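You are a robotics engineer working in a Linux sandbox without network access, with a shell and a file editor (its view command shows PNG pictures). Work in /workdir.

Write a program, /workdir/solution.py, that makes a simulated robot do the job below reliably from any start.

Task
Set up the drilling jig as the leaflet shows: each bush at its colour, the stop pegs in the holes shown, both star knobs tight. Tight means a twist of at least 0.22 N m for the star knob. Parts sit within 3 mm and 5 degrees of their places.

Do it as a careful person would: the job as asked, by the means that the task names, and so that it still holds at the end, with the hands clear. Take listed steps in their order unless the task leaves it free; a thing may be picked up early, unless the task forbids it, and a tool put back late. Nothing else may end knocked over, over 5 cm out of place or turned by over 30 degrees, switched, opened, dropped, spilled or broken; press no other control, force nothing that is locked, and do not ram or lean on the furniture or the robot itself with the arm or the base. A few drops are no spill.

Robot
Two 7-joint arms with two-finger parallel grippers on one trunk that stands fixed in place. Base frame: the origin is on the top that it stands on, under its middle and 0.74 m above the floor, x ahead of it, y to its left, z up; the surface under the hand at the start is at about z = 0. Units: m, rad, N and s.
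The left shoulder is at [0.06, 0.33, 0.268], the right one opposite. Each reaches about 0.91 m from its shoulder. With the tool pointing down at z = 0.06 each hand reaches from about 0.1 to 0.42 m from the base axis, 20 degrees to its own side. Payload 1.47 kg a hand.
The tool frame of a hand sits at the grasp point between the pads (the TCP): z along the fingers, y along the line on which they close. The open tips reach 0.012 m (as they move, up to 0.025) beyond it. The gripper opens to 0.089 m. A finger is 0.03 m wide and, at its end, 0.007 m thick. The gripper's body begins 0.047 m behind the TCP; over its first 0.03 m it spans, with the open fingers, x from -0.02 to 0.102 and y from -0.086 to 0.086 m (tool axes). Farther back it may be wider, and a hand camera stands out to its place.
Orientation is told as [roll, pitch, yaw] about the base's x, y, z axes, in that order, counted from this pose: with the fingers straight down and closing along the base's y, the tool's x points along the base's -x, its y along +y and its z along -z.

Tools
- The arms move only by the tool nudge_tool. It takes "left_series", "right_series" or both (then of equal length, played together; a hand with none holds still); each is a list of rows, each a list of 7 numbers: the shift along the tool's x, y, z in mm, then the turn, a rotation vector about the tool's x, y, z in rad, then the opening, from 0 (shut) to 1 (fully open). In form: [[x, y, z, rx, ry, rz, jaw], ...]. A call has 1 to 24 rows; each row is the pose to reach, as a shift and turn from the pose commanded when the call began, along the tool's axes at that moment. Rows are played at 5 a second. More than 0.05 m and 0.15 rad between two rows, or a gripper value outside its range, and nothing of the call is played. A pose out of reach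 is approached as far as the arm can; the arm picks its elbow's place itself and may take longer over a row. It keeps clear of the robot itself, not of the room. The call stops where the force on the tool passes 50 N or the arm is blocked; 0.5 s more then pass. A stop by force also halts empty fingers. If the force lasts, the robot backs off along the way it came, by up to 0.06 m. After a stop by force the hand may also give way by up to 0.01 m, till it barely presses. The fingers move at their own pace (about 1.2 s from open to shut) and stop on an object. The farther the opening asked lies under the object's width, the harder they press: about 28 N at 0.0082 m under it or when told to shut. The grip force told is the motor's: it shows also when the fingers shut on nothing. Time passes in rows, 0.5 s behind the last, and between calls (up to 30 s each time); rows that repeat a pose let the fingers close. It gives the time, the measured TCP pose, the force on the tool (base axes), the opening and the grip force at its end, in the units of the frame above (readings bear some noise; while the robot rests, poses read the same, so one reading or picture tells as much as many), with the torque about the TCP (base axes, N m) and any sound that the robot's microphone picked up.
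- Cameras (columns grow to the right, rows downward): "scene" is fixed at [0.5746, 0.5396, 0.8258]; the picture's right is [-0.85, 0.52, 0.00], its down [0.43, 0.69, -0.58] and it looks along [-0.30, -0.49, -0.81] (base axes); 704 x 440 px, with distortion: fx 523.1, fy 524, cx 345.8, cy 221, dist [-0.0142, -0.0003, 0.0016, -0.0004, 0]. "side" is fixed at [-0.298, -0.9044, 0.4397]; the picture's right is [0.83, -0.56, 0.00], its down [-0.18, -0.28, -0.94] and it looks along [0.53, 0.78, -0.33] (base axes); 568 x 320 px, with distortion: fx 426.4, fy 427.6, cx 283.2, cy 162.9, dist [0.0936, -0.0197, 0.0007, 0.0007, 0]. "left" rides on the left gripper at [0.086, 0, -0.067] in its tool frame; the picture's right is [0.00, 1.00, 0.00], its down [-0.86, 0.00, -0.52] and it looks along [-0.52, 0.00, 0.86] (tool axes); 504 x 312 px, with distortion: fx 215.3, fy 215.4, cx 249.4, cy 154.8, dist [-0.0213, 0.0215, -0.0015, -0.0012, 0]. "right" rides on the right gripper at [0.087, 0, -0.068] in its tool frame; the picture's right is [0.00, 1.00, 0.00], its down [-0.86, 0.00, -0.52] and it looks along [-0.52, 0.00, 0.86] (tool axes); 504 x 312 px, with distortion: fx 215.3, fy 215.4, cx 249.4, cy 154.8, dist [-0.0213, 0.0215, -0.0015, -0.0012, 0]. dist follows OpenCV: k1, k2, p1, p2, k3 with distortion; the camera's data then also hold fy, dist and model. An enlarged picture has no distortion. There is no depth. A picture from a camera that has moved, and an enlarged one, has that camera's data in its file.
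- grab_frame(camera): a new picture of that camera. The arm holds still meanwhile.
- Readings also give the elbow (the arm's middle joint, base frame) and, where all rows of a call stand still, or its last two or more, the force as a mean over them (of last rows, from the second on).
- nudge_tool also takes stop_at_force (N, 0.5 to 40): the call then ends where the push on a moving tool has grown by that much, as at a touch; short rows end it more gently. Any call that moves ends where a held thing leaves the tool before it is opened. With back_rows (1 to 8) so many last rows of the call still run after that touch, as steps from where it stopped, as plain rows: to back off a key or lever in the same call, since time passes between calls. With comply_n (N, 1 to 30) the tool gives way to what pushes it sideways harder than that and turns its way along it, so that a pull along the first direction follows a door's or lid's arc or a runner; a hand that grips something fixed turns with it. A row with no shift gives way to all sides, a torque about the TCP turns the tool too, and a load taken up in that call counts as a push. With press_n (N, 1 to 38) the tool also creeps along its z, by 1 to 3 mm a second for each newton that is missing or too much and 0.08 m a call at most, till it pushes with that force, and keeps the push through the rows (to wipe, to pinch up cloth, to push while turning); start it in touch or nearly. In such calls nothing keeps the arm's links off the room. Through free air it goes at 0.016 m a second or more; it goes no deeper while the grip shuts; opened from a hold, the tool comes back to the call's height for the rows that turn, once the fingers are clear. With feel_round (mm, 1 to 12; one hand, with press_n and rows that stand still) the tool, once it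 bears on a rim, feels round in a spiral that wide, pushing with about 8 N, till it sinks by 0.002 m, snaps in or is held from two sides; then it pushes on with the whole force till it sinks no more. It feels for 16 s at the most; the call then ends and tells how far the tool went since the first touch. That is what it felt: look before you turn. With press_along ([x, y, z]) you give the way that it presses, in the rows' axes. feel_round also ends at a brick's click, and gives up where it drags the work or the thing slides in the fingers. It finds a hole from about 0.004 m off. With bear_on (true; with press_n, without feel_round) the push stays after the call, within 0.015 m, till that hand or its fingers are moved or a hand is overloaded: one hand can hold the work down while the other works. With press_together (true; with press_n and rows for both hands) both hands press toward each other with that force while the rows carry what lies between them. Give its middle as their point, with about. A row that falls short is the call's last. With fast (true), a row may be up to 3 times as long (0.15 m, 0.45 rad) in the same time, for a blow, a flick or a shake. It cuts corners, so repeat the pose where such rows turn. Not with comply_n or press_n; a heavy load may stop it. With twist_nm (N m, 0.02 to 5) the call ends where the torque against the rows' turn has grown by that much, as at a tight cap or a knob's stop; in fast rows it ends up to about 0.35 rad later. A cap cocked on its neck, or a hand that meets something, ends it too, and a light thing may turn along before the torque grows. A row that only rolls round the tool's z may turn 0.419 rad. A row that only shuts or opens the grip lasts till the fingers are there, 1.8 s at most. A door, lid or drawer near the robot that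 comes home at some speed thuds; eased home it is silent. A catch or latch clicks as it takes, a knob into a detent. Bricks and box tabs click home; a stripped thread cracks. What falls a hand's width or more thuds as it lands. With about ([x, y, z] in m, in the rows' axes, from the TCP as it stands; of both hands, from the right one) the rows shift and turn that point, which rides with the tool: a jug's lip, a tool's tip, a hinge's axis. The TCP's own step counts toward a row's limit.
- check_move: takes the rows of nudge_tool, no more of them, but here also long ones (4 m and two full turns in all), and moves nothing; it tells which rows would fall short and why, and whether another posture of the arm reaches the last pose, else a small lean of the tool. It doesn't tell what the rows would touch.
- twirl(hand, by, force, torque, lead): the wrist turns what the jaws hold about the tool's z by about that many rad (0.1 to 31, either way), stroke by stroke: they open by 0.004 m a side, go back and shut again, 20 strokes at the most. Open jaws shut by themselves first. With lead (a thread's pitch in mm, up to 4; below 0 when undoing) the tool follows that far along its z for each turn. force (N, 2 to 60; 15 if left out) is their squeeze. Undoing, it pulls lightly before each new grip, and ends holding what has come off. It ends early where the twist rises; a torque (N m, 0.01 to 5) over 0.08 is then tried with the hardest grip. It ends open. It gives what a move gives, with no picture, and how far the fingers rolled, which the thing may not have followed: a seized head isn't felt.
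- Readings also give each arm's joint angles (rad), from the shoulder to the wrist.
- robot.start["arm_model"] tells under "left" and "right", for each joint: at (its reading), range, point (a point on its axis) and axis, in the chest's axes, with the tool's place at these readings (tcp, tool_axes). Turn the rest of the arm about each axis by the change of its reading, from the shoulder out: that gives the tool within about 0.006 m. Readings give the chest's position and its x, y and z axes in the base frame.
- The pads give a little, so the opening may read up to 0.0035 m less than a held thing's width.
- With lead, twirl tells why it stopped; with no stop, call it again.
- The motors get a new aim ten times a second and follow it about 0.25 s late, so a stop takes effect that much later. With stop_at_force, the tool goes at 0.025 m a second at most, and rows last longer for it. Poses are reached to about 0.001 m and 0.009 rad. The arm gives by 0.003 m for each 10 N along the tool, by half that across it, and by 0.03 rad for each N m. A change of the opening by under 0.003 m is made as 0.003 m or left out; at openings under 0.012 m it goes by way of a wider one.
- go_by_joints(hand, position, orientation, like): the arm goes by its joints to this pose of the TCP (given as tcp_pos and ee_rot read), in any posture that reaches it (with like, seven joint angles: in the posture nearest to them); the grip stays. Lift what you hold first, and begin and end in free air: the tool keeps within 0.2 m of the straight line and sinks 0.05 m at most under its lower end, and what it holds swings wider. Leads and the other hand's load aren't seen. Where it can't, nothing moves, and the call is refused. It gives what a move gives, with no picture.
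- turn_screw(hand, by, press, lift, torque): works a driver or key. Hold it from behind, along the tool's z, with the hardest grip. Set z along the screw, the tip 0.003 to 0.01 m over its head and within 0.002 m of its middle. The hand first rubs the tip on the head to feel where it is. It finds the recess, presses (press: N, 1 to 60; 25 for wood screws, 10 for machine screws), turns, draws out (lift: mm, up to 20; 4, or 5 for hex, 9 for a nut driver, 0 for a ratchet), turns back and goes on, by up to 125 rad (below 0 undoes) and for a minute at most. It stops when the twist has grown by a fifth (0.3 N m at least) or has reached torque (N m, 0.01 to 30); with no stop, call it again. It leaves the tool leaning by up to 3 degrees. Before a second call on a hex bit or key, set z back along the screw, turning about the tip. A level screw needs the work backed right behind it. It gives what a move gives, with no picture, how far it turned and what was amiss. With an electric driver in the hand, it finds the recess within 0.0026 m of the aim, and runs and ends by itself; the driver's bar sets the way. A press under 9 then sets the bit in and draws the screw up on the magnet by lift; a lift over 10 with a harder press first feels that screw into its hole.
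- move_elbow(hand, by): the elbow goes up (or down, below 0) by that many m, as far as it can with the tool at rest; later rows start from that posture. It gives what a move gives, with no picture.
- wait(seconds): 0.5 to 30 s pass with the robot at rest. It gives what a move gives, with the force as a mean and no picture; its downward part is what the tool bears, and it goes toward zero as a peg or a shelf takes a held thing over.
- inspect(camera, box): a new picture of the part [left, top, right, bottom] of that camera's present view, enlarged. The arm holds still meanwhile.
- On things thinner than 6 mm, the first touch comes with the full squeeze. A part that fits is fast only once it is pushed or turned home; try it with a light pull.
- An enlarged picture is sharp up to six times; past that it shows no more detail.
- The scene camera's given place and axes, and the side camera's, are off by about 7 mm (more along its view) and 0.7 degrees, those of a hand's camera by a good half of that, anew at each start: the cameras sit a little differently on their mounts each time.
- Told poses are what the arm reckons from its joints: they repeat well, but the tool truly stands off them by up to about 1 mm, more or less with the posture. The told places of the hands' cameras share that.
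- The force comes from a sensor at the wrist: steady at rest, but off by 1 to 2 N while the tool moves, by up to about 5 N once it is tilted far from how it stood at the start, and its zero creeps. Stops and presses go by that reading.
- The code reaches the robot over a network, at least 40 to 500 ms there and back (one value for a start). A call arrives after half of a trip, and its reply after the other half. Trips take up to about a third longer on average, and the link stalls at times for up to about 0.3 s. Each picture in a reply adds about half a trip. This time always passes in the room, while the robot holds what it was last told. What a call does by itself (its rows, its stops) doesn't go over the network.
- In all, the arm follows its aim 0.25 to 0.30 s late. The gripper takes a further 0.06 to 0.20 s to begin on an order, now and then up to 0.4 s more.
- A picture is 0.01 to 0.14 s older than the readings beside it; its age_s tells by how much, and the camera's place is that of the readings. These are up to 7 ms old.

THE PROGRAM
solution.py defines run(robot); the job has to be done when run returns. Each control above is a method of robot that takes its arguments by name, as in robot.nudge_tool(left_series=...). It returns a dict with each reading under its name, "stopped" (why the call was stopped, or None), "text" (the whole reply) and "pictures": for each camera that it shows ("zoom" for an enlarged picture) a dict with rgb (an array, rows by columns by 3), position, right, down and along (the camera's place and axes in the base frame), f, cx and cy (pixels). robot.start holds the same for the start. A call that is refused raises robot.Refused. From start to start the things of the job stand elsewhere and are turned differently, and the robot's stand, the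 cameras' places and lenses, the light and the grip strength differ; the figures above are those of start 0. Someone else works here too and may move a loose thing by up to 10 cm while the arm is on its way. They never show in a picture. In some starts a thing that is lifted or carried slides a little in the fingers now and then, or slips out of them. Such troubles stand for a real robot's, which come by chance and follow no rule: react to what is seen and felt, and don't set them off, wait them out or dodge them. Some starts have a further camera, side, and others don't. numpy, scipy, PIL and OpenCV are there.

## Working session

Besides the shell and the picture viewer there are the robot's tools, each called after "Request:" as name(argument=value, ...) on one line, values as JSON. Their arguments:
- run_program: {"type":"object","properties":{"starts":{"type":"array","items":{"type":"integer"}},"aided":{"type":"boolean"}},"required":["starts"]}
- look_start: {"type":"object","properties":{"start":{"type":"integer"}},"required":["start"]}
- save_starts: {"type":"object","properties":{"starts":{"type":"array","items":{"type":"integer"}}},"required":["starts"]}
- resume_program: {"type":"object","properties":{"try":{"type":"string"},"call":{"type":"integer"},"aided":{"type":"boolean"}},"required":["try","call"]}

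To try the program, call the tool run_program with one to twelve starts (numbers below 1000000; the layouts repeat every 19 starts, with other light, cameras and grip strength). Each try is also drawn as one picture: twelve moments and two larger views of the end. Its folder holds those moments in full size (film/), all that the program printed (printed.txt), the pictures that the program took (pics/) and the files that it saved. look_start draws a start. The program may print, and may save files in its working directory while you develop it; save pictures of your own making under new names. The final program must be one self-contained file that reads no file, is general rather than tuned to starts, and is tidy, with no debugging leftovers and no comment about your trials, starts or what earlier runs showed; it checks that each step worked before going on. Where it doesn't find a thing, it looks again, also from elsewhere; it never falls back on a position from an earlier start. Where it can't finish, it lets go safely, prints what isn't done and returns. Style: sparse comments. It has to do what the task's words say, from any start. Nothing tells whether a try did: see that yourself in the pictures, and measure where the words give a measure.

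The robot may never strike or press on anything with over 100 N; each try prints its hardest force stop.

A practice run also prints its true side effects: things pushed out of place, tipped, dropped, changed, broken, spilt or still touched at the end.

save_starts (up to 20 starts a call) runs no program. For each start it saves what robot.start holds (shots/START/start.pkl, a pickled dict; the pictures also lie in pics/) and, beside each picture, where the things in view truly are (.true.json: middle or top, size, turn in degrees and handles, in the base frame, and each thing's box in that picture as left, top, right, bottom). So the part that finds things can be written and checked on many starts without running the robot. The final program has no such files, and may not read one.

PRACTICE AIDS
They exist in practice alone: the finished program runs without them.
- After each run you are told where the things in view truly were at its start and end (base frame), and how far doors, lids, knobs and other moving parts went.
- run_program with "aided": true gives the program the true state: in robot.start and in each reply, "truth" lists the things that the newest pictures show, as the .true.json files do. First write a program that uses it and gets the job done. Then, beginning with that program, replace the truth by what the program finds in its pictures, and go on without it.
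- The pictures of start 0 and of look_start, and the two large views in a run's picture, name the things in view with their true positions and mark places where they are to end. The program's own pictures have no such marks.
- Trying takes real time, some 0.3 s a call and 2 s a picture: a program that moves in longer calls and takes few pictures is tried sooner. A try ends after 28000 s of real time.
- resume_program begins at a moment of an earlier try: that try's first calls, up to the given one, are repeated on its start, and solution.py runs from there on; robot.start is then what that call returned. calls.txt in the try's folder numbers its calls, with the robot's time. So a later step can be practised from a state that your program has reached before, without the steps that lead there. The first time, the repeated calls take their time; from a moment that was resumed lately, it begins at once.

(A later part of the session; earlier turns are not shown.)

```bash
cd /workdir && wc -l src/*.py && ls runs | tail -20
```

```text
   13 src/00_head.py
  113 src/10_geom.py
  122 src/12_solids.py
  159 src/14_parts.py
   54 src/20_chain.py
  176 src/22_arm.py
  153 src/24_room.py
   98 src/30_fit.py
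  154 src/32_find.py
  279 src/40_eyes.py
  162 src/50_grips.py
  137 src/52_hands.py
  133 src/54_fitter.py
  136 src/60_job.py
 1889 total
006_start2
007_start2
008_start21
008_start27
008_start33
008_start37
009_start4
010_start23
010_start42
010_start61
010_start80
011_start23
011_start42
011_start61
013_start23
014_start23
015_start100
015_start112
015_start113
015_start96
```

```bash
cd /workdir && cat src/00_head.py src/10_geom.py src/12_solids.py src/14_parts.py
```

```text
"""Sets up the drilling jig as its leaflet shows. Lengths are in metres, poses are 4x4 matrices."""
import functools
import itertools

import cv2
import numpy as np
from scipy import ndimage
from scipy.optimize import least_squares
from scipy.spatial.transform import Rotation

MM = 1e-3
X, Y, Z = np.eye(3)
DOWN = np.diag([-1.0, 1.0, -1.0])
# ---------------------------------------------------------------- geometry

def unit(v):
    v = np.asarray(v, float)
    return v / (np.linalg.norm(v, axis=-1, keepdims=True) + 1e-12)


def wrap(angle, period=2 * np.pi):
    return (angle + period / 2) % period - period / 2


def turn(vector):
    return cv2.Rodrigues(np.asarray(vector, float))[0]


def turn_of(R):
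    return Rotation.from_matrix(R).as_rotvec()


def pose(p=(0, 0, 0), R=None):
    T = np.eye(4)
    T[:3, 3] = p
    if R is not None:
        T[:3, :3] = R
    return T


def flat_pose(x, y, z, yaw=0.0):
    return pose((x, y, z), turn(Z * yaw))


def inv(T):
    return pose(-T[:3, :3].T @ T[:3, 3], T[:3, :3].T)


def apply(T, points):
    return np.asarray(points, float) @ T[:3, :3].T + T[:3, 3]


def shifted(T, by):
    return pose(T[:3, 3] + by, T[:3, :3])


def backed(T, by):
    """A tool pose drawn back along its own axis."""
    return shifted(T, -by * T[:3, 2])


def yaw_of(T):
    return np.arctan2(T[1, 0], T[0, 0])


def tilt_of(T):
    return np.arccos(np.clip(T[2, 2], -1, 1))


def between(A, B):
    """Distance and angle between two poses."""
    return np.linalg.norm(B[:3, 3] - A[:3, 3]), np.linalg.norm(turn_of(A[:3, :3].T @ B[:3, :3]))


def blend(A, B, s):
    return pose(A[:3, 3] + s * (B[:3, 3] - A[:3, 3]), A[:3, :3] @ turn(s * turn_of(A[:3, :3].T @ B[:3, :3])))


def tool_down(yaw, pitch=0.0):
    return turn(Z * yaw) @ turn(Y * pitch) @ DOWN


class View:
    """A picture with its camera. The camera's pose is the told one times the mount's correction."""

    def __init__(self, data, mount=None, hue=None):
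        self.rgb = np.asarray(data['rgb'])
        self.height, self.width = self.rgb.shape[:2]
        u, _, vt = np.linalg.svd(np.column_stack([data['right'], data['down'], data['along']]))
        self.told = pose(data['position'], u @ vt)
        self.mount = np.eye(4) if mount is None else mount
        self.f = np.array([data['f'], data.get('fy', data['f'])])
        self.centre = np.array([data['cx'], data['cy']], float)
        self.dist = np.asarray(data.get('dist', np.zeros(5)), float)
        self.hue, self.screens, self.maps = hue, [], {}

    @property
    def T(self):
        return self.told @ self.mount

    def _distort(self, n):
        k1, k2, p1, p2, k3 = self.dist
        x, y = n[..., 0], n[..., 1]
        r2 = np.minimum(x * x + y * y, 2.5)
        g = 1 + r2 * (k1 + r2 * (k2 + r2 * k3))
        return np.stack([x * g + 2 * p1 * x * y + p2 * (r2 + 2 * x * x),
                         y * g + p1 * (r2 + 2 * y * y) + 2 * p2 * x * y], -1)

    def project(self, points):
        c = apply(inv(self.T), points)
        n = c[..., :2] / np.maximum(c[..., 2:], 1e-4)
        return (self._distort(n) if self.dist.any() else n) * self.f + self.centre

    def rays(self, pixels):
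        seen = (np.asarray(pixels, float) - self.centre) / self.f
        n = seen
        for _ in range(6 if self.dist.any() else 0):
            n = n + seen - self._distort(n)
        return unit(np.concatenate([n, np.ones(n.shape[:-1] + (1,))], -1) @ self.T[:3, :3].T)

    def on_level(self, pixels, z):
        d, eye = self.rays(pixels), self.T[:3, 3]
        return eye + d * ((z - eye[2]) / np.minimum(d[..., 2:], -1e-3))

    def inside(self, pixels, margin=0):
        return ((pixels >= margin) & (pixels <= np.array([self.width, self.height]) - 1 - margin)).all(-1)
class Solid:
    """A box, or a cylinder along its z (round)."""

    def __init__(self, T, half, round=False):
        self.T, self.half, self.round = T, np.asarray(half, float), round

    def moved(self, T):
        return Solid(T @ self.T, self.half, self.round)

    def distance(self, points):
        p = (points - self.T[:3, 3]) @ self.T[:3, :3]
        if self.round:
            d = np.stack([np.hypot(p[..., 0], p[..., 1]), np.abs(p[..., 2])], -1) - self.half[1:]
        else:
            d = np.abs(p) - self.half
        return np.linalg.norm(np.maximum(d, 0), axis=-1) + np.minimum(d.max(-1), 0)

    def hides(self, eye, points, grow=0.0):
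        back = inv(self.T)
        o = apply(back, eye)
        d = apply(back, points) - o
        d[np.abs(d) < 1e-9] = 1e-9
        half = self.half + grow
        a, b = (-half - o) / d, (half - o) / d
        enter, leave = np.minimum(a, b).max(-1), np.maximum(a, b).min(-1)
        if self.round:
            dd = (d[..., :2] ** 2).sum(-1)
            mid = -(d[..., :2] @ o[:2]) / dd
            room = mid ** 2 - (o[:2] @ o[:2] - half[0] ** 2) / dd
            span = np.where(room > 0, np.sqrt(np.abs(room)), -1)
            enter, leave = np.maximum(enter, mid - span), np.minimum(leave, mid + span)
        return (enter < leave) & (enter < 1) & (leave > 0)

    def surface(self, step):
        along = [np.linspace(-h, h, max(2, int(2 * h / step) + 2)) for h in self.half]
        if self.round:
            angles = np.linspace(0, 2 * np.pi, max(10, int(6.3 * self.half[0] / step)), endpoint=False)
            rim = self.half[0] * np.column_stack([np.cos(angles), np.sin(angles)])
            p = np.array([[*xy, z] for z in along[2] for xy in rim] + [[0, 0, z] for z in along[2][[0, -1]]])
        else:
            p = np.stack(np.meshgrid(*along), -1).reshape(-1, 3)
            p = p[(np.abs(p) > self.half - 1e-9).any(1)]
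        return apply(self.T, p)

    def faces(self):
        """Points well inside the faces, and their normals."""
        if self.round:
            out = [np.array([np.cos(a), np.sin(a), 0]) for a in np.arange(12) * np.pi / 6]
            rows = [(0.8 * o + s * Z, s * Z) for o in out for s in (-1, 1)] + [(o, o) for o in out]
        else:
            steps = [np.linspace(-0.8, 0.8, int(np.clip(h / 0.012 + 2, 2, 6))) for h in self.half]
            rows = [(p, s * np.eye(3)[k]) for k in range(3) for s in (-1, 1)
                    for p in itertools.product(*steps[:k], [s], *steps[k + 1:])]
        points, normals = map(np.array, zip(*rows))
        return apply(self.T, points * self.half), normals @ self.T[:3, :3].T


def box(x, y, z):
    """A box from its three ranges in mm."""
    r = np.array([x, y, z], float) * MM
    return Solid(pose(r.mean(1)), np.abs(r[:, 1] - r[:, 0]) / 2)


def rod(radius, z, at=(0, 0)):
    """An upright cylinder, in mm."""
    return Solid(pose(np.array([*at, (z[0] + z[1]) / 2]) * MM), np.array([radius, radius, (z[1] - z[0]) / 2]) * MM, True)


def outline(corners, step, dark=0, closed=True):
    """Edge samples (point, tangent, dark) along a polygon in mm; dark is 1 where its inside is the darker side."""
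    c = np.array(corners, float) * MM
    rows = []
    for a, b in zip(c, np.roll(c, -1, 0) if closed else c[1:]):
        n = max(1, round(np.linalg.norm(b - a) / (step * MM)))
        rows += [[*(a + (b - a) * (i + 0.5) / n), *unit(b - a), dark] for i in range(n)]
    return np.array(rows)


def ring(radius, z, at=(0, 0), dark=0, n=36):
    a = (np.arange(n) + 0.5) * 2 * np.pi / n
    c, s = np.cos(a), np.sin(a)
    return np.column_stack([(at[0] + radius * c) * MM, (at[1] + radius * s) * MM, np.full(n, z * MM),
                            -s, c, np.zeros(n), np.full(n, dark)])


def frame(half_x, half_y, z, step, dark=0):
    return outline([(-half_x, -half_y, z), (half_x, -half_y, z), (half_x, half_y, z), (-half_x, half_y, z)], step, dark)


def posts(half_x, half_y, z, step):
    return np.vstack([outline([(i * half_x, j * half_y, z[0]), (i * half_x, j * half_y, z[1])], step, closed=False)
                      for i in (-1, 1) for j in (-1, 1)])


class Shape:
    """A part's solids and edges in its own frame. Barrels are rods whose outlines show; the coat bears the paint."""

    def __init__(self, paint, solids, edges, barrels=(), coat=None):
        self.paint, self.solids, self.edges, self.barrels = paint, solids, np.vstack(edges), barrels
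        self.faces, self.middle = (coat or solids[0]).faces(), solids[0].T[:3, 3]
        self.hull = np.vstack([s.surface(0.005 if s.round else 1) for s in solids])
        self.radius = np.linalg.norm(self.hull - self.middle, axis=1).max()

    def faces_seen(self, T, eye):
        """Painted points in sight, and weights that favour the well lit ones."""
        points, normals = apply(T, self.faces[0]), self.faces[1] @ T[:3, :3].T
        weights = (unit(eye - points) * normals).sum(1) * (0.15 + np.maximum(normals[:, 2], 0))
        return points[weights > 0.01], weights[weights > 0.01]

    def seen_from(self, eye):
        rows = [self.edges]
        for b in self.barrels:
            to_eye, r = (eye - b.T[:3, 3])[:2], b.half[0]
            if np.linalg.norm(to_eye) > 3 * r:
                swing = np.arccos(r / np.linalg.norm(to_eye))
                for a in np.arctan2(to_eye[1], to_eye[0]) + np.array([-swing, swing]):
                    rows.append([[*(b.T[:3, 3] + [r * np.cos(a), r * np.sin(a), z]), 0, 0, 1, 0]
                                 for z in np.linspace(-0.8, 0.8, 7) * b.half[2]])
        rows = np.vstack(rows)
        for s in self.solids:
            rows = rows[~s.hides(eye, rows[:, :3], -0.15 * MM)]
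        return rows
# ---------------------------------------------------------------- the parts, in mm; z is up as assembled

PLATE_TOP, BAR_TOP, STUD_TOP = 18.0, 62.0, 73.0
STUDS = [(10, 100), (10, -100)]
PEG_HOLES = [(-42, y) for y in (80, 40, 0, -40, -80)]
BUSH_HOLES = [(0, y) for y in (54, 18, -18, -54)]
HOLDER_HOLES = [(-24, y) for y in range(-100, 101, 40)]
BORES = {'red': 2.9, 'yellow': 3.9, 'green': 4.95, 'blue': 5.95}

NAMES = {'fence': 'fence', 'riser': 'riser block', 'bar': 'guide bar', 'washer': 'washer', 'knob': 'star knob',
         'peg': 'stop peg', **{colour: colour + ' bush' for colour in BORES}}
SHANKS = {'fence': 13.0, 'peg': 14.0, **dict.fromkeys(BORES, 13.5)}
STAND_HEIGHTS = {'bar': 20.0, 'washer': 22.0}
BAR_REST = [box((-11, 11), (-88, 88), (-20, -1))] + [box((-30, 30), (y - 7, y + 7), (-20, 0)) for y in (-82, 82)]
WASHER_STAND = [box((-45, 45), (-20, 20), (0, 14))] + [rod(6, (14, 21), (x, 0)) for x in (-24, 24)]

# The leaflet's frame lies at the middle of its lower edge; in SHEET, x runs up the sheet and y to its left.
SHEET = pose((-0.002, 0, 0.005), turn(Y * np.radians(30 - 90)))
PLAN, PLAN_SCALE = SHEET @ pose((0.0482, -0.1007, 0)), 0.4875
LEAFLET_SOLIDS = [box((0, 300), (-212, 212), (-10, 1)).moved(SHEET), box((62, 200), (-212, 212), (0, 110)),
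                  box((122, 200), (-212, 212), (0, 215))]


def star(radius, lobe, z):
    a = np.arange(72) * np.pi / 36
    r = radius + lobe * np.cos(6 * a)
    return outline(np.column_stack([r * np.cos(a), r * np.sin(a), np.full(72, z)]), 99)


def bush_shape(colour):
    head, shank, bore = rod(11, (13.5, 26.1)), rod(7.8, (0, 13.5)), BORES[colour]
    return Shape(colour, [rod(10.5, (13.5, 26.5)), head, shank],
                 [ring(10.5, 26.5), ring(bore, 26.5, dark=1), ring(11, 13.7), ring(7.2, 0, n=24), ring(bore, 0, dark=1, n=24)],
                 [head, shank])


def peg_shape():
    head, shank = rod(11, (14, 32)), rod(7.8, (0, 14))
    return Shape('brass', [head, shank], [ring(11, 32, n=48), ring(11, 14), ring(7.5, 0, n=24)], [head, shank])


def fence_shape():
    pins = [rod(3.8, (0, 13), (0, y)) for y in (-50, 50)]
    ends = [outline([(-9, y, 13), (9, y, 13), (9, y, 37), (-9, y, 37)], 1.5) for y in (-75, 75)]
    sides = [outline([(x, -75, z), (x, 75, z)], 4, closed=False) for x in (-9, 9) for z in (13, 37)]
    return Shape('beech', [box((-9, 9), (-75, 75), (13, 37))] + pins, ends + sides, pins)


def knob_shape():
    hub = rod(8, (0, 12))
    return Shape('black', [rod(16, (12, 25)), hub],
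                 [ring(8.1, 25, dark=-1), ring(4.25, 25, dark=1), star(17.4, 1.9, 24.4), star(17.4, 1.9, 12.6)[::2],
                  ring(8, 0, n=24), ring(4.25, 0, n=24)], [hub])


def leaflet_shape():
    edges = outline([(0, -210, 0), (297, -210, 0), (297, 210, 0), (0, 210, 0)], 10)
    edges[:, :3], edges[:, 3:6] = apply(SHEET, edges[:, :3]), edges[:, 3:6] @ SHEET[:3, :3].T
    return Shape('grey', [box((0, 297), (-210, 210), (-1, 0)).moved(SHEET)], [edges])


SHAPES = {
    'plate': Shape('birch', [box((-70, 70), (-140, 140), (0, PLATE_TOP))] + [rod(4, (PLATE_TOP, STUD_TOP), s) for s in STUDS],
                   [frame(70.1, 140.1, PLATE_TOP, 6, -1)] + [ring(8.1, PLATE_TOP, h, 1, 24) for h in PEG_HOLES]
                   + [ring(4.0, PLATE_TOP, (32, y), 1, 16) for y in (-50, 50)]),
    'leaflet': leaflet_shape(),
    'plan': Shape('beech', [box((-34, 34), (-68, 68), (-1, 0))], [frame(70 * PLAN_SCALE, 140 * PLAN_SCALE, 0, 3, 1)]),
    'holder': Shape('pine', [box((-44, 44), (-122, 122), (0, 22))],
                    [frame(44, 122, 22, 6, -1)] + [ring(8.5, 22, h, 1, 12) for h in HOLDER_HOLES]),
    'fence': fence_shape(),
    'riser': Shape('beech', [box((-18, 18), (-18, 18), (0, 30))],
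                   [frame(18, 18, 30, 2), ring(4.5, 30, dark=1), frame(18, 18, 0, 4), posts(18, 18, (0, 30), 4),
                    ring(4.5, 0, dark=1)]),
    'bar': Shape('grey', [box((-19, 19), (-120, 120), (0, 14))],
                 [frame(19, 120, 14, 4)] + [ring(8.2, 14, h) for h in BUSH_HOLES]
                 + [ring(4.5, 14, (0, y), n=20) for y in (-100, 100)], coat=box((-11.9, 11.9), (-140, 140), (0, 14))),
    'washer': Shape('grey', [rod(12, (0, 2.5))], [ring(12, 2.5, n=48), ring(4.3, 2.5)]),
    'knob': knob_shape(),
    'peg': peg_shape(),
    **{colour: bush_shape(colour) for colour in BORES},
}


def resting(kind, tip, yaws, lift=0.0):
    """Poses of a part tipped about its y by so many degrees, with its middle over the origin."""
    shape = SHAPES[kind]
    R = turn(Y * np.radians(tip)) @ turn(Z * (np.pi / 6 if kind == 'knob' and 0 < tip < 180 else 0))
    middle = R @ shape.middle
    T = pose((-middle[0], -middle[1], lift * MM - (shape.hull @ R.T)[:, 2].min()), R)
    return [flat_pose(0, 0, 0, np.radians(yaw)) @ T for yaw in yaws]


ROUND = ('peg', 'washer', *BORES)
STANCES = {
    'plate': [(0, range(-12, 13, 3))], 'leaflet': [(0, range(-21, 22, 3))], 'holder': [(0, range(0, 360, 4))],
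    'fence': [(0, range(0, 180, 4)), (90, range(0, 360, 4)), (180, range(0, 180, 4))],
    'riser': [(0, range(0, 90, 9)), (90, range(0, 180, 9))],
    'bar': [(0, range(0, 180, 3), lift) for lift in (STAND_HEIGHTS['bar'], 0)],
    'washer': [(0, [0], lift) for lift in (STAND_HEIGHTS['washer'], 0)],
    'knob': [(0, range(0, 60, 10)), (180, range(0, 60, 10)), (50, range(0, 360, 12)), (90, range(0, 360, 12))],
    'peg': [(0, [0]), (180, [0]), (90, range(0, 360, 12))],
    **{colour: [(0, [0]), (180, [0]), (79, range(0, 360, 12))] for colour in BORES},
}
RESTS = {kind: [resting(kind, *stance) for stance in stances] for kind, stances in STANCES.items()}


class Thing:
    def __init__(self, kind, T, score=1.0):
        self.kind, self.T, self.score = kind, T, score
        self.shape, self.name = SHAPES[kind], NAMES.get(kind, kind)
        self.fitted = False

    def solids(self, T=None):
        own = [rod(20, (12, 25)), rod(8, (0, 12))] if self.kind == 'knob' else self.shape.solids
        return [s.moved(self.T if T is None else T) for s in own]

    @property
    def middle(self):
        return apply(self.T, self.shape.middle)


# ---------------------------------------------------------------- the robot's hand

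FULL_GAP = 0.0888


def tip_reach(gap):
    """How far the fingertips reach beyond the TCP; the fingers swing on a link."""
    return np.sqrt(0.055 ** 2 - (gap / 2 - 0.009) ** 2) - 0.0299


def finger_solids(gap):
    h, tip = gap / 2 / MM, tip_reach(gap) / MM
    parts = [((-16, 16), (h, h + 7), (tip - 42, tip)), ((-9, 9), (h + 6, h + 13), (tip - 45, tip - 10)),
             ((-16, 16), (h, h + 21), (tip - 70, tip - 42)), ((-9, 9), (h + 20, h + 34), (tip - 80, tip - 53)),
             ((-9, 9), (h + 33, min(h + 52, 87)), (tip - 95, tip - 63))]
    return [box(x, side * np.array(y), z) for x, y, z in parts for side in (-1, 1)]


HAND_BODY = [box((-24, 33), (-55, 55), (-87, -47)), box((-38, 39), (-55, 55), (-165, -87)),
             box((-58, -30), (-28, 28), (-126, -86)), box((75, 114), (-15, 15), (-104, -66)),
             box((38, 80), (-7, 7), (-132, -96))]
HAND_POINTS = np.vstack([s.surface(0.011) for s in HAND_BODY])
CAMERA = pose((0.086, 0, -0.067), turn(Y * -0.5431) @ turn(Z * np.pi / 2))


@functools.lru_cache(maxsize=None)
def finger_points(gap_mm):
    return np.vstack([s.surface(0.004 if i < 4 else 0.008) for i, s in enumerate(finger_solids(gap_mm * MM))])


def clearance(points, solids, cap=0.05):
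    """The least distance from points to solids, told up to cap."""
    low, high = points.min(0), points.max(0)
    middle, radius = (low + high) / 2, np.linalg.norm(high - low) / 2
    for s in solids:
        if s.distance(middle) - radius < cap:
            cap = min(cap, s.distance(points).min())
    return cap
```

```bash
cd /workdir && cat src/20_chain.py src/22_arm.py src/24_room.py
```

```text
# ---------------------------------------------------------------- kinematics

class Chain:
    """One arm's joints, from the robot's own description."""

    def __init__(self, model, chest):
        self.at, self.limits = np.array(model['at']), np.array(model['range'])
        self.points, self.axes = apply(chest, model['point']), unit(model['axis']) @ chest[:3, :3].T
        u, _, vt = np.linalg.svd(np.array(model['tool_axes']).T)
        self.tool = chest @ pose(model['tcp'], u @ vt)
        self.base = self.points[0] * [1, 1, 0]

    def forward(self, q):
        R, t = np.eye(3), np.zeros(3)
        points, axes = np.empty((7, 3)), np.empty((7, 3))
        for i in range(7):
            points[i], axes[i] = R @ self.points[i] + t, R @ self.axes[i]
            R = R @ turn(self.axes[i] * (q[i] - self.at[i]))
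            t = points[i] - R @ self.points[i]
        return pose(t, R) @ self.tool, points, axes

    def solve(self, T, q, wish=None, steps=40):
        """Joint angles for a pose, reached from q, or None. wish: a joint and the angle that it should have."""
        q = np.array(q, float)
        for i in range(steps):
            now, points, axes = self.forward(q)
            miss = np.r_[T[:3, 3] - now[:3, 3], 0.25 * cv2.Rodrigues(T[:3, :3] @ now[:3, :3].T)[0].ravel()]
            J = np.vstack([np.cross(axes, now[:3, 3] - points).T, 0.25 * axes.T])
            back = J.T @ np.linalg.inv(J @ J.T + 2e-5 * np.eye(6))
            step = back @ miss
            if wish is not None and i < steps - 8:
                j, angle = wish
                free = (np.eye(7) - back @ J)[j]
                step += free * (angle - q[j] - step[j]) / (free[j] + 0.02)
            if np.linalg.norm(miss) < 3e-4 and np.abs(step).max() < 0.01:
                return q
            q += step * min(1, 0.4 / np.abs(step).max())
        return None

    def margin(self, q):
        return np.minimum(q - self.limits[:, 0], self.limits[:, 1] - q)

    def posture(self, T, twist=0.0):
        """An elbow-up posture for a pose, or None. A twisted forearm brings the hand nearer to its own base."""
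        wrist = T[:3, 3] - 0.247 * T[:3, 2] - self.base
        heading = np.arctan2(wrist[1], wrist[0]) * self.axes[0, 2]
        far = np.clip(np.hypot(*wrist[:2]) / 0.7, 0, 1)
        q = np.array([heading, 1.8 * far - 0.7, 0, 3.3 - 2.3 * far, twist, 0.6 * np.cos(twist), 0])
        q[6] = np.sign(self.axes[6] @ self.tool[:3, 2]) * np.arctan2(*(self.forward(q)[0][:3, :3].T @ T[:3, 0])[1::-1])
        q = self.solve(T, q, (4, twist) if twist else (2, 0.0))
        if q is None:
            return None
        q[[0, 2, 4, 6]] = wrap(q[[0, 2, 4, 6]])
        return q if self.margin(q).min() > 0.0 else None
# ---------------------------------------------------------------- moving and looking

class Trouble(Exception):
    """A step that did not work."""


class Refusal(Trouble):
    """A call that the robot would not make; nothing has moved."""


class Missing(Trouble):
    """A part that is nowhere to be seen."""


def subdivide(start, poses, step=0.045, swing=0.135):
    out = []
    for end in poses:
        distance, angle = between(start, end)
        n = max(1, int(np.ceil(max(distance / step, angle / swing))))
        out += [blend(start, end, (i + 1) / n) for i in range(n)]
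        start = end
    return out


class Arm:
    def __init__(self, robot, state, side):
        self.robot, self.state, self.side = robot, state, side
        chest = pose(state['chest position'], np.array(state['chest axes']).T)
        self.chain = Chain(state['arm_model'][side], chest)
        self.base = self.chain.base
        self.lens = state['pictures'][side]
        self.camera = inv(self.T) @ View(self.lens).told
        self.mount, self.hue = np.eye(4), None
        self.opening = FULL_GAP
        self.held = self.grasp = self.width = self.bias = self.plate = None
        self.aim = self.T

    @property
    def T(self):
        angles = self.state[self.side + '_ee_rot']
        return pose(self.state[self.side + '_tcp_pos'], Rotation.from_euler('xyz', angles).as_matrix() @ DOWN)

    @property
    def q(self):
        return np.array(self.state[self.side + '_joint angles'])

    @property
    def gap(self):
        return self.state[self.side + '_finger_gap']

    @property
    def force(self):
        return np.array(self.state[self.side + '_contact_force'])

    @property
    def torque(self):
        return np.array(self.state[self.side + '_ft_torque'])

    @property
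    def is_empty(self):
        return self.gap < self.width - 5 * MM

    def call(self, name, **arguments):
        try:
            reply = getattr(self.robot, name)(**arguments)
        except self.robot.Refused as refusal:
            raise Refusal(f'{name} was refused: {refusal}')
        self.state.update({k: v for k, v in reply.items() if k != 'pictures'})
        return reply

    def rows(self, poses):
        back, jaw = inv(self.aim), float(np.clip(self.opening / FULL_GAP, 0, 1))
        steps = [back @ T for T in poses]
        return {self.side + '_series': [[*map(float, D[:3, 3] / MM), *map(float, turn_of(D[:3, :3])), jaw] for D in steps]}

    def aimed_at(self, T, reply):
        """Keeps track of the commanded pose, which rows start from."""
        distance, angle = between(T, self.T)
        loaded = np.linalg.norm(self.force) > 3
        if "row's line" in reply['text'] and between(self.aim, T)[0] > 1e-5:
            way = T[:3, 3] - self.aim[:3, 3]
            T = blend(self.aim, T, (self.T - self.aim)[:3, 3] @ way / (way @ way))
            distance, angle = between(T, self.T)
        lost = not loaded and (distance > 2.5 * MM or angle > 0.02)
        self.aim = self.T if lost or 'now the measured one' in reply['text'] else T

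    def nudge(self, poses, **options):
        reply = self.call('nudge_tool', **self.rows(poses), **options)
        self.aimed_at(poses[-1], reply)
        return reply

    def follow(self, poses, step=0.045, swing=0.135, **options):
        """Goes through the poses on straight lines. Returns why it was stopped, or None."""
        rest = subdivide(self.aim, poses, step, swing)
        while rest:
            n = max(1, min(next((i for i, T in enumerate(rest) if between(self.aim, T)[1] > 2.9), 24), 24))
            stopped = self.nudge(rest[:n], **options)['stopped']
            rest = rest[n:]
            if stopped or (rest and between(self.aim, rest[0])[0] > step + 0.02):
                return stopped or 'fell short'
            rest = subdivide(self.aim, rest[:1], step + 0.004, swing + 0.01) + rest[1:]
        return None

    def roll(self, by, pitch=0.0, **options):
        """Turns the tool about its axis, following a thread of this pitch. Returns why it was stopped, or None."""
        steps = np.linspace(0, by, max(int(abs(by) / 0.36), 3) + 2)[1:]
        rows = [[0, 0, float(a * pitch / (2 * np.pi) / MM), 0, 0, float(a), self.opening / FULL_GAP] for a in steps]
        reply = self.call('nudge_tool', **{self.side + '_series': rows}, **options)
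        self.aimed_at(self.aim @ flat_pose(0, 0, by * pitch / (2 * np.pi), by), reply)
        if reply['stopped']:
            self.aim = self.T
        return reply['stopped']

    def set_gap(self, gap):
        self.opening = min(gap, FULL_GAP)
        self.nudge([self.aim] * 2)

    def reaches(self, poses):
        """Asks the robot whether it can follow these poses from where it stands."""
        try:
            return 'fall short' not in self.call('check_move', **self.rows(poses))['text']
        except Refusal:
            return False

    def go_by_joints(self, T, q):
        angles = Rotation.from_matrix(T[:3, :3] @ DOWN).as_euler('xyz')
        reply = self.call('go_by_joints', hand=self.side, position=T[:3, 3].tolist(), orientation=angles.tolist(),
                          like=[float(a) for a in q])
        self.aimed_at(T, reply)
        return reply['stopped']

    def polar(self, T):
        """A pose as seen from the arm's base: heading, radius, height, lean (2) and twist (0: camera outward)."""
        x, y, z = T[:3, 3] - self.base
        heading = np.arctan2(y, x)
        R = turn(-Z * heading) @ T[:3, :3]
        lean = unit(np.cross(-Z, R[:, 2])) * np.arccos(np.clip(-R[2, 2], -1, 1))
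        return np.array([heading, np.hypot(x, y), z, *lean[:2], yaw_of(turn(-lean) @ R)])

    def from_polar(self, heading, radius, height, lean_x=0.0, lean_y=0.0, twist=0.0):
        R = turn(Z * heading)
        return pose(self.base + R @ [radius, 0, height], R @ turn([lean_x, lean_y, 0]) @ tool_down(np.pi + twist))

    def view_from(self, T):
        """The view that the camera would have at this tool pose."""
        view = View(self.lens, self.mount)
        view.told = T @ self.camera
        return view

    def look(self, points=None, most=6.0):
        """A picture, enlarged round the given points."""
        whole = self.view_from(self.T)
        size = np.array([whole.width, whole.height])
        if points is not None:
            pixels = np.clip(whole.project(points), 0, size)
            half = size / 2 * np.clip((np.ptp(pixels, axis=0) / size).max(), 1 / most, 1)
            middle = np.clip((pixels.min(0) + pixels.max(0)) / 2, half, size - half)
        if points is None or half[0] > 0.47 * size[0]:
            data = self.call('grab_frame', camera=self.side)['pictures'][self.side]
        else:
            corners = [int(round(v)) for v in (*(middle - half), *(middle + half))]
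            data = self.call('inspect', camera=self.side, box=corners)['pictures']['zoom']
        view = View(data, self.mount, self.hue)
        view.tool = view.told @ inv(self.camera)
        view.screens = [s.moved(view.tool) for s in finger_solids(self.gap)]
        return view

    def links(self, q):
        """Points that lie within 0.05 of the skin of the upper arm, elbow, forearm and wrist."""
        T, p, axes = self.chain.forward(q)
        over = p[6] - 0.11 * T[:3, 2]
        along = unit(axes[4] * np.sign(axes[4] @ (p[4] - p[3])))
        line = [p[1], p[2], p[3], p[4] - 0.28 * along, p[4], over, p[6]]
        wide = [(p[3], axes[3] * 0.065), (p[4] - 0.28 * along, axes[3] * 0.055), (p[4], axes[5] * 0.04)]
        pairs = list(zip(line, line[1:])) + [(c - d, c + d) for c, d in wide]
        return np.vstack([np.linspace(a, b, 5) for a, b in pairs])
# ---------------------------------------------------------------- the room, and ways through it

POLE = [rod(45, (0, 60)), box((-110, 60), (-32, 32), (45, 115)),
        Solid(pose((-0.105, 0, 0.45), turn(Y * -0.27)), (0.024, 0.024, 0.37), True)]
TABLE = box((-2000, 2000), (-2000, 2000), (-500, 0))
# The plate is screwed to the bench, so these are told in its frame: the walls, the corner with the tin, the top.
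WALLS = [box((385, 2000), (-2000, 2000), (0, 2000)), box((-2000, 2000), (675, 2000), (0, 2000)), rod(48, (0, 65), (300, 540))]
BENCH = (-0.38, 0.35), (-0.625, 0.625)


class Room:
    """What is known to stand on the bench, and the two arms."""

    def __init__(self, robot):
        state = dict(robot.start)
        self.arms = [Arm(robot, state, side) for side in ('left', 'right')]
        self.things, self.plate, self.leaflet, self.fixtures = [], None, None, []
        self.bases = [s.moved(pose(arm.base)) for arm in self.arms for s in (rod(66, (0, 30)), rod(56, (0, 330)))]

    def other(self, arm):
        return self.arms[arm is self.arms[0]]

    def tall(self):
        """The leaflet and the walls; until they are found, wherever they may be."""
        if self.plate is None:
            return POLE + [box((620, 2000), (-2000, 2000), (0, 2000)), box((-2000, 2000), (500, 2000), (0, 2000)),
                           box((380, 800), (-700, 700), (0, 270))]
        return POLE + self.card() + [s.moved(self.plate.T) for s in WALLS]

    def card(self):
        if self.leaflet is None:
            return [box((110, 400), (-330, 330), (0, 270)).moved(self.plate.T)]
        return [s.moved(self.leaflet) for s in LEAFLET_SOLIDS]

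    def solids(self, without=()):
        return [TABLE] + self.tall() + self.fixtures + self.low(without) + self.bases

    def low(self, without=()):
        held = [arm.held for arm in self.arms]
        return [s for t in self.things if t not in without and t not in held for s in t.solids()]

    def all_of(self, kind):
        return [t for t in self.things if t.kind == kind]

    def hand_points(self, arm, gap=None, load=True):
        points = [HAND_POINTS, finger_points(round((arm.gap if gap is None else gap) / MM))]
        if load and arm.held:
            points += [s.surface(0.008) for s in arm.held.solids(arm.grasp)]
        return np.vstack(points)

    def hand_solids(self, arm):
        own = HAND_BODY + finger_solids(arm.gap) + (arm.held.solids(arm.grasp) if arm.held else [])
        return [s.moved(arm.T) for s in own]

    def bars(self, arm):
        """What the arm's links have to keep away from."""
        return [TABLE] + self.tall() + [s for s in self.bases if s.distance(arm.base) > 0.1]

    def line_is_clear(self, start, end, points, solids):
        least = min(0.01, *(clearance(apply(T, points), solids) - 0.001 for T in (start, end)))
        return all(clearance(apply(T, points), solids) >= least for T in subdivide(start, [end], 0.015, 0.08))

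    def swing_is_clear(self, arm, q0, q1, points, solids):
        """Whether the hand and arm stay in free air, and near the straight line, while the joints go from q0 to q1."""
        steps = np.linspace(q0, q1, int(np.abs(q1 - q0).max() / 0.08) + 3)
        poses = [arm.chain.forward(q)[0] for q in steps]
        path = np.array([T[:3, 3] for T in poses])
        off_line = np.linalg.norm(np.cross(path - path[0], unit(path[-1] - path[0])), axis=1).max()
        if off_line > 0.16 or path[:, 2].min() < min(path[0, 2], path[-1, 2]) - 0.035:
            return False
        tall = self.bars(arm)
        room = min(0.06, *(clearance(arm.links(q)[5:], tall, 0.07) - 0.003 for q in (q0, q1)))
        least = min(0.03, *(clearance(apply(T, points), solids) - 0.004 for T in (poses[0], poses[-1])))
        return least > 0.006 and all(clearance(apply(T, points), solids) >= least for T in poses) \
            and all(clearance(arm.links(q)[5:], tall, 0.07) >= room for q in steps)

    def route(self, arm, goal):
        """Legs (pose, joint angles or None for a straight line) that lead to the goal; None if there is no way."""
        solids = self.solids() + self.hand_solids(self.other(arm))
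        points = self.hand_points(arm, max(arm.gap, arm.opening) if arm.held is None else arm.gap)[::2]
        here, there = arm.polar(arm.T), arm.polar(goal)
        distance, angle = between(arm.T, goal)
        if distance < 0.13 and angle < 0.5 and abs(here[5] - there[5]) < 1 \
                and self.line_is_clear(arm.T, goal, points, solids) and arm.reaches([goal]):
            return [(goal, None)]
        for radius, height in itertools.product((None, 0.3), (0.0, 0.15, 0.22, 0.34, 0.42)):
            up, over = (shifted(T, Z * max(0.0, height - T[2, 3])) for T in (arm.T, goal))
            stops = [over]
            if radius:
                middle = (here + there) / 2
                stops.insert(0, arm.from_polar(middle[0], radius, max(height, middle[2]), twist=middle[5]))
            angles = [arm.chain.solve(up, arm.q)] + [self.posture(arm, T) for T in stops]
            if any(q is None for q in angles) or (not height and min(here[2], there[2]) < 0.11):
                continue
            if (self.line_is_clear(arm.T, up, points, solids) and self.line_is_clear(over, goal, points, solids)
                    and all(self.swing_is_clear(arm, a, b, points, solids) for a, b in zip(angles, angles[1:]))
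                    and (height <= here[2] or arm.reaches([up]))):
                return [(up, None)] * bool(height > here[2]) + list(zip(stops, angles[1:])) \
                    + [(goal, None)] * bool(height > there[2])
        return None

    def travel(self, arm, goal, alone=True):
        """Takes the hand to the goal through free air. False if there is no way."""
        if alone:
            self.park(self.other(arm))
        legs = self.route(arm, goal)
        for T, q in legs or []:
            try:
                stopped = arm.follow([T]) if q is None else arm.go_by_joints(T, q)
            except Refusal:
                return False
            if stopped:
                raise Trouble(f'the {arm.side} arm was stopped on its way: {stopped}')
        return bool(legs) and between(arm.T, goal)[0] < 0.01

    def by_nearness(self, point):
        return sorted(self.arms, key=lambda arm: np.linalg.norm(point - arm.base))

    def park(self, arm):
        rest = arm.from_polar(0.0, 0.22, 0.56)
        if between(arm.T, rest)[0] < 0.01 or self.travel(arm, rest, alone=False):
            return
        arm.follow([shifted(arm.T, Z * max(0.0, 0.38 - arm.T[2, 3]))])
        arm.go_by_joints(rest, arm.chain.posture(rest))

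    def posture(self, arm, T):
        """A posture for the pose with room to spare at its joints and round its links, or None."""
        q = arm.chain.posture(T)
        if q is None or (arm.chain.margin(q) < [0.1, 0.1, 0.1, 0.03, 0.1, 0.1, 0.25]).any():
            return None
        return q if clearance(arm.links(q)[5:], self.bars(arm), 0.07) > 0.06 else None

    def in_sight(self, eye, point, solids):
        return not any(s.hides(eye, np.array([point]))[0] for s in solids)

    def vantages(self, arm, point, distance, cost, pitches=(0.0, 0.2, 0.4, 0.54), screened=True):
        """Tool poses from which the camera sees the point, cheapest first; cost takes the way from point to camera."""
        heading = arm.polar(pose(point))[0]
        solids, points = self.solids(), self.hand_points(arm)[::3]
        screens = (self.tall() if screened else POLE) + self.bases
        options = []
        for twist, pitch in itertools.product(np.linspace(-2.4, 2.4, 13), pitches):
            R = tool_down(heading + np.pi + twist, pitch)
            back = -R @ arm.camera[:3, :3] @ unit([0, -0.12, 1])
            T = pose(point + distance * back - R @ arm.camera[:3, 3], R)
            options.append((cost(back, R) + 0.03 * abs(arm.polar(T)[5] - arm.polar(arm.T)[5]), len(options), T, back))
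        for _, _, T, back in sorted(options):
            if (self.in_sight(point + distance * back, point + 0.01 * back, screens)
                    and clearance(apply(T, points), solids) > 0.025 and self.posture(arm, T) is not None):
                yield T

    def go_to_see(self, arm, point, distance, cost=lambda back, R: 1 - back[2], **options):
        return any(self.travel(arm, T) for T in itertools.islice(self.vantages(arm, point, distance, cost, **options), 5))
```

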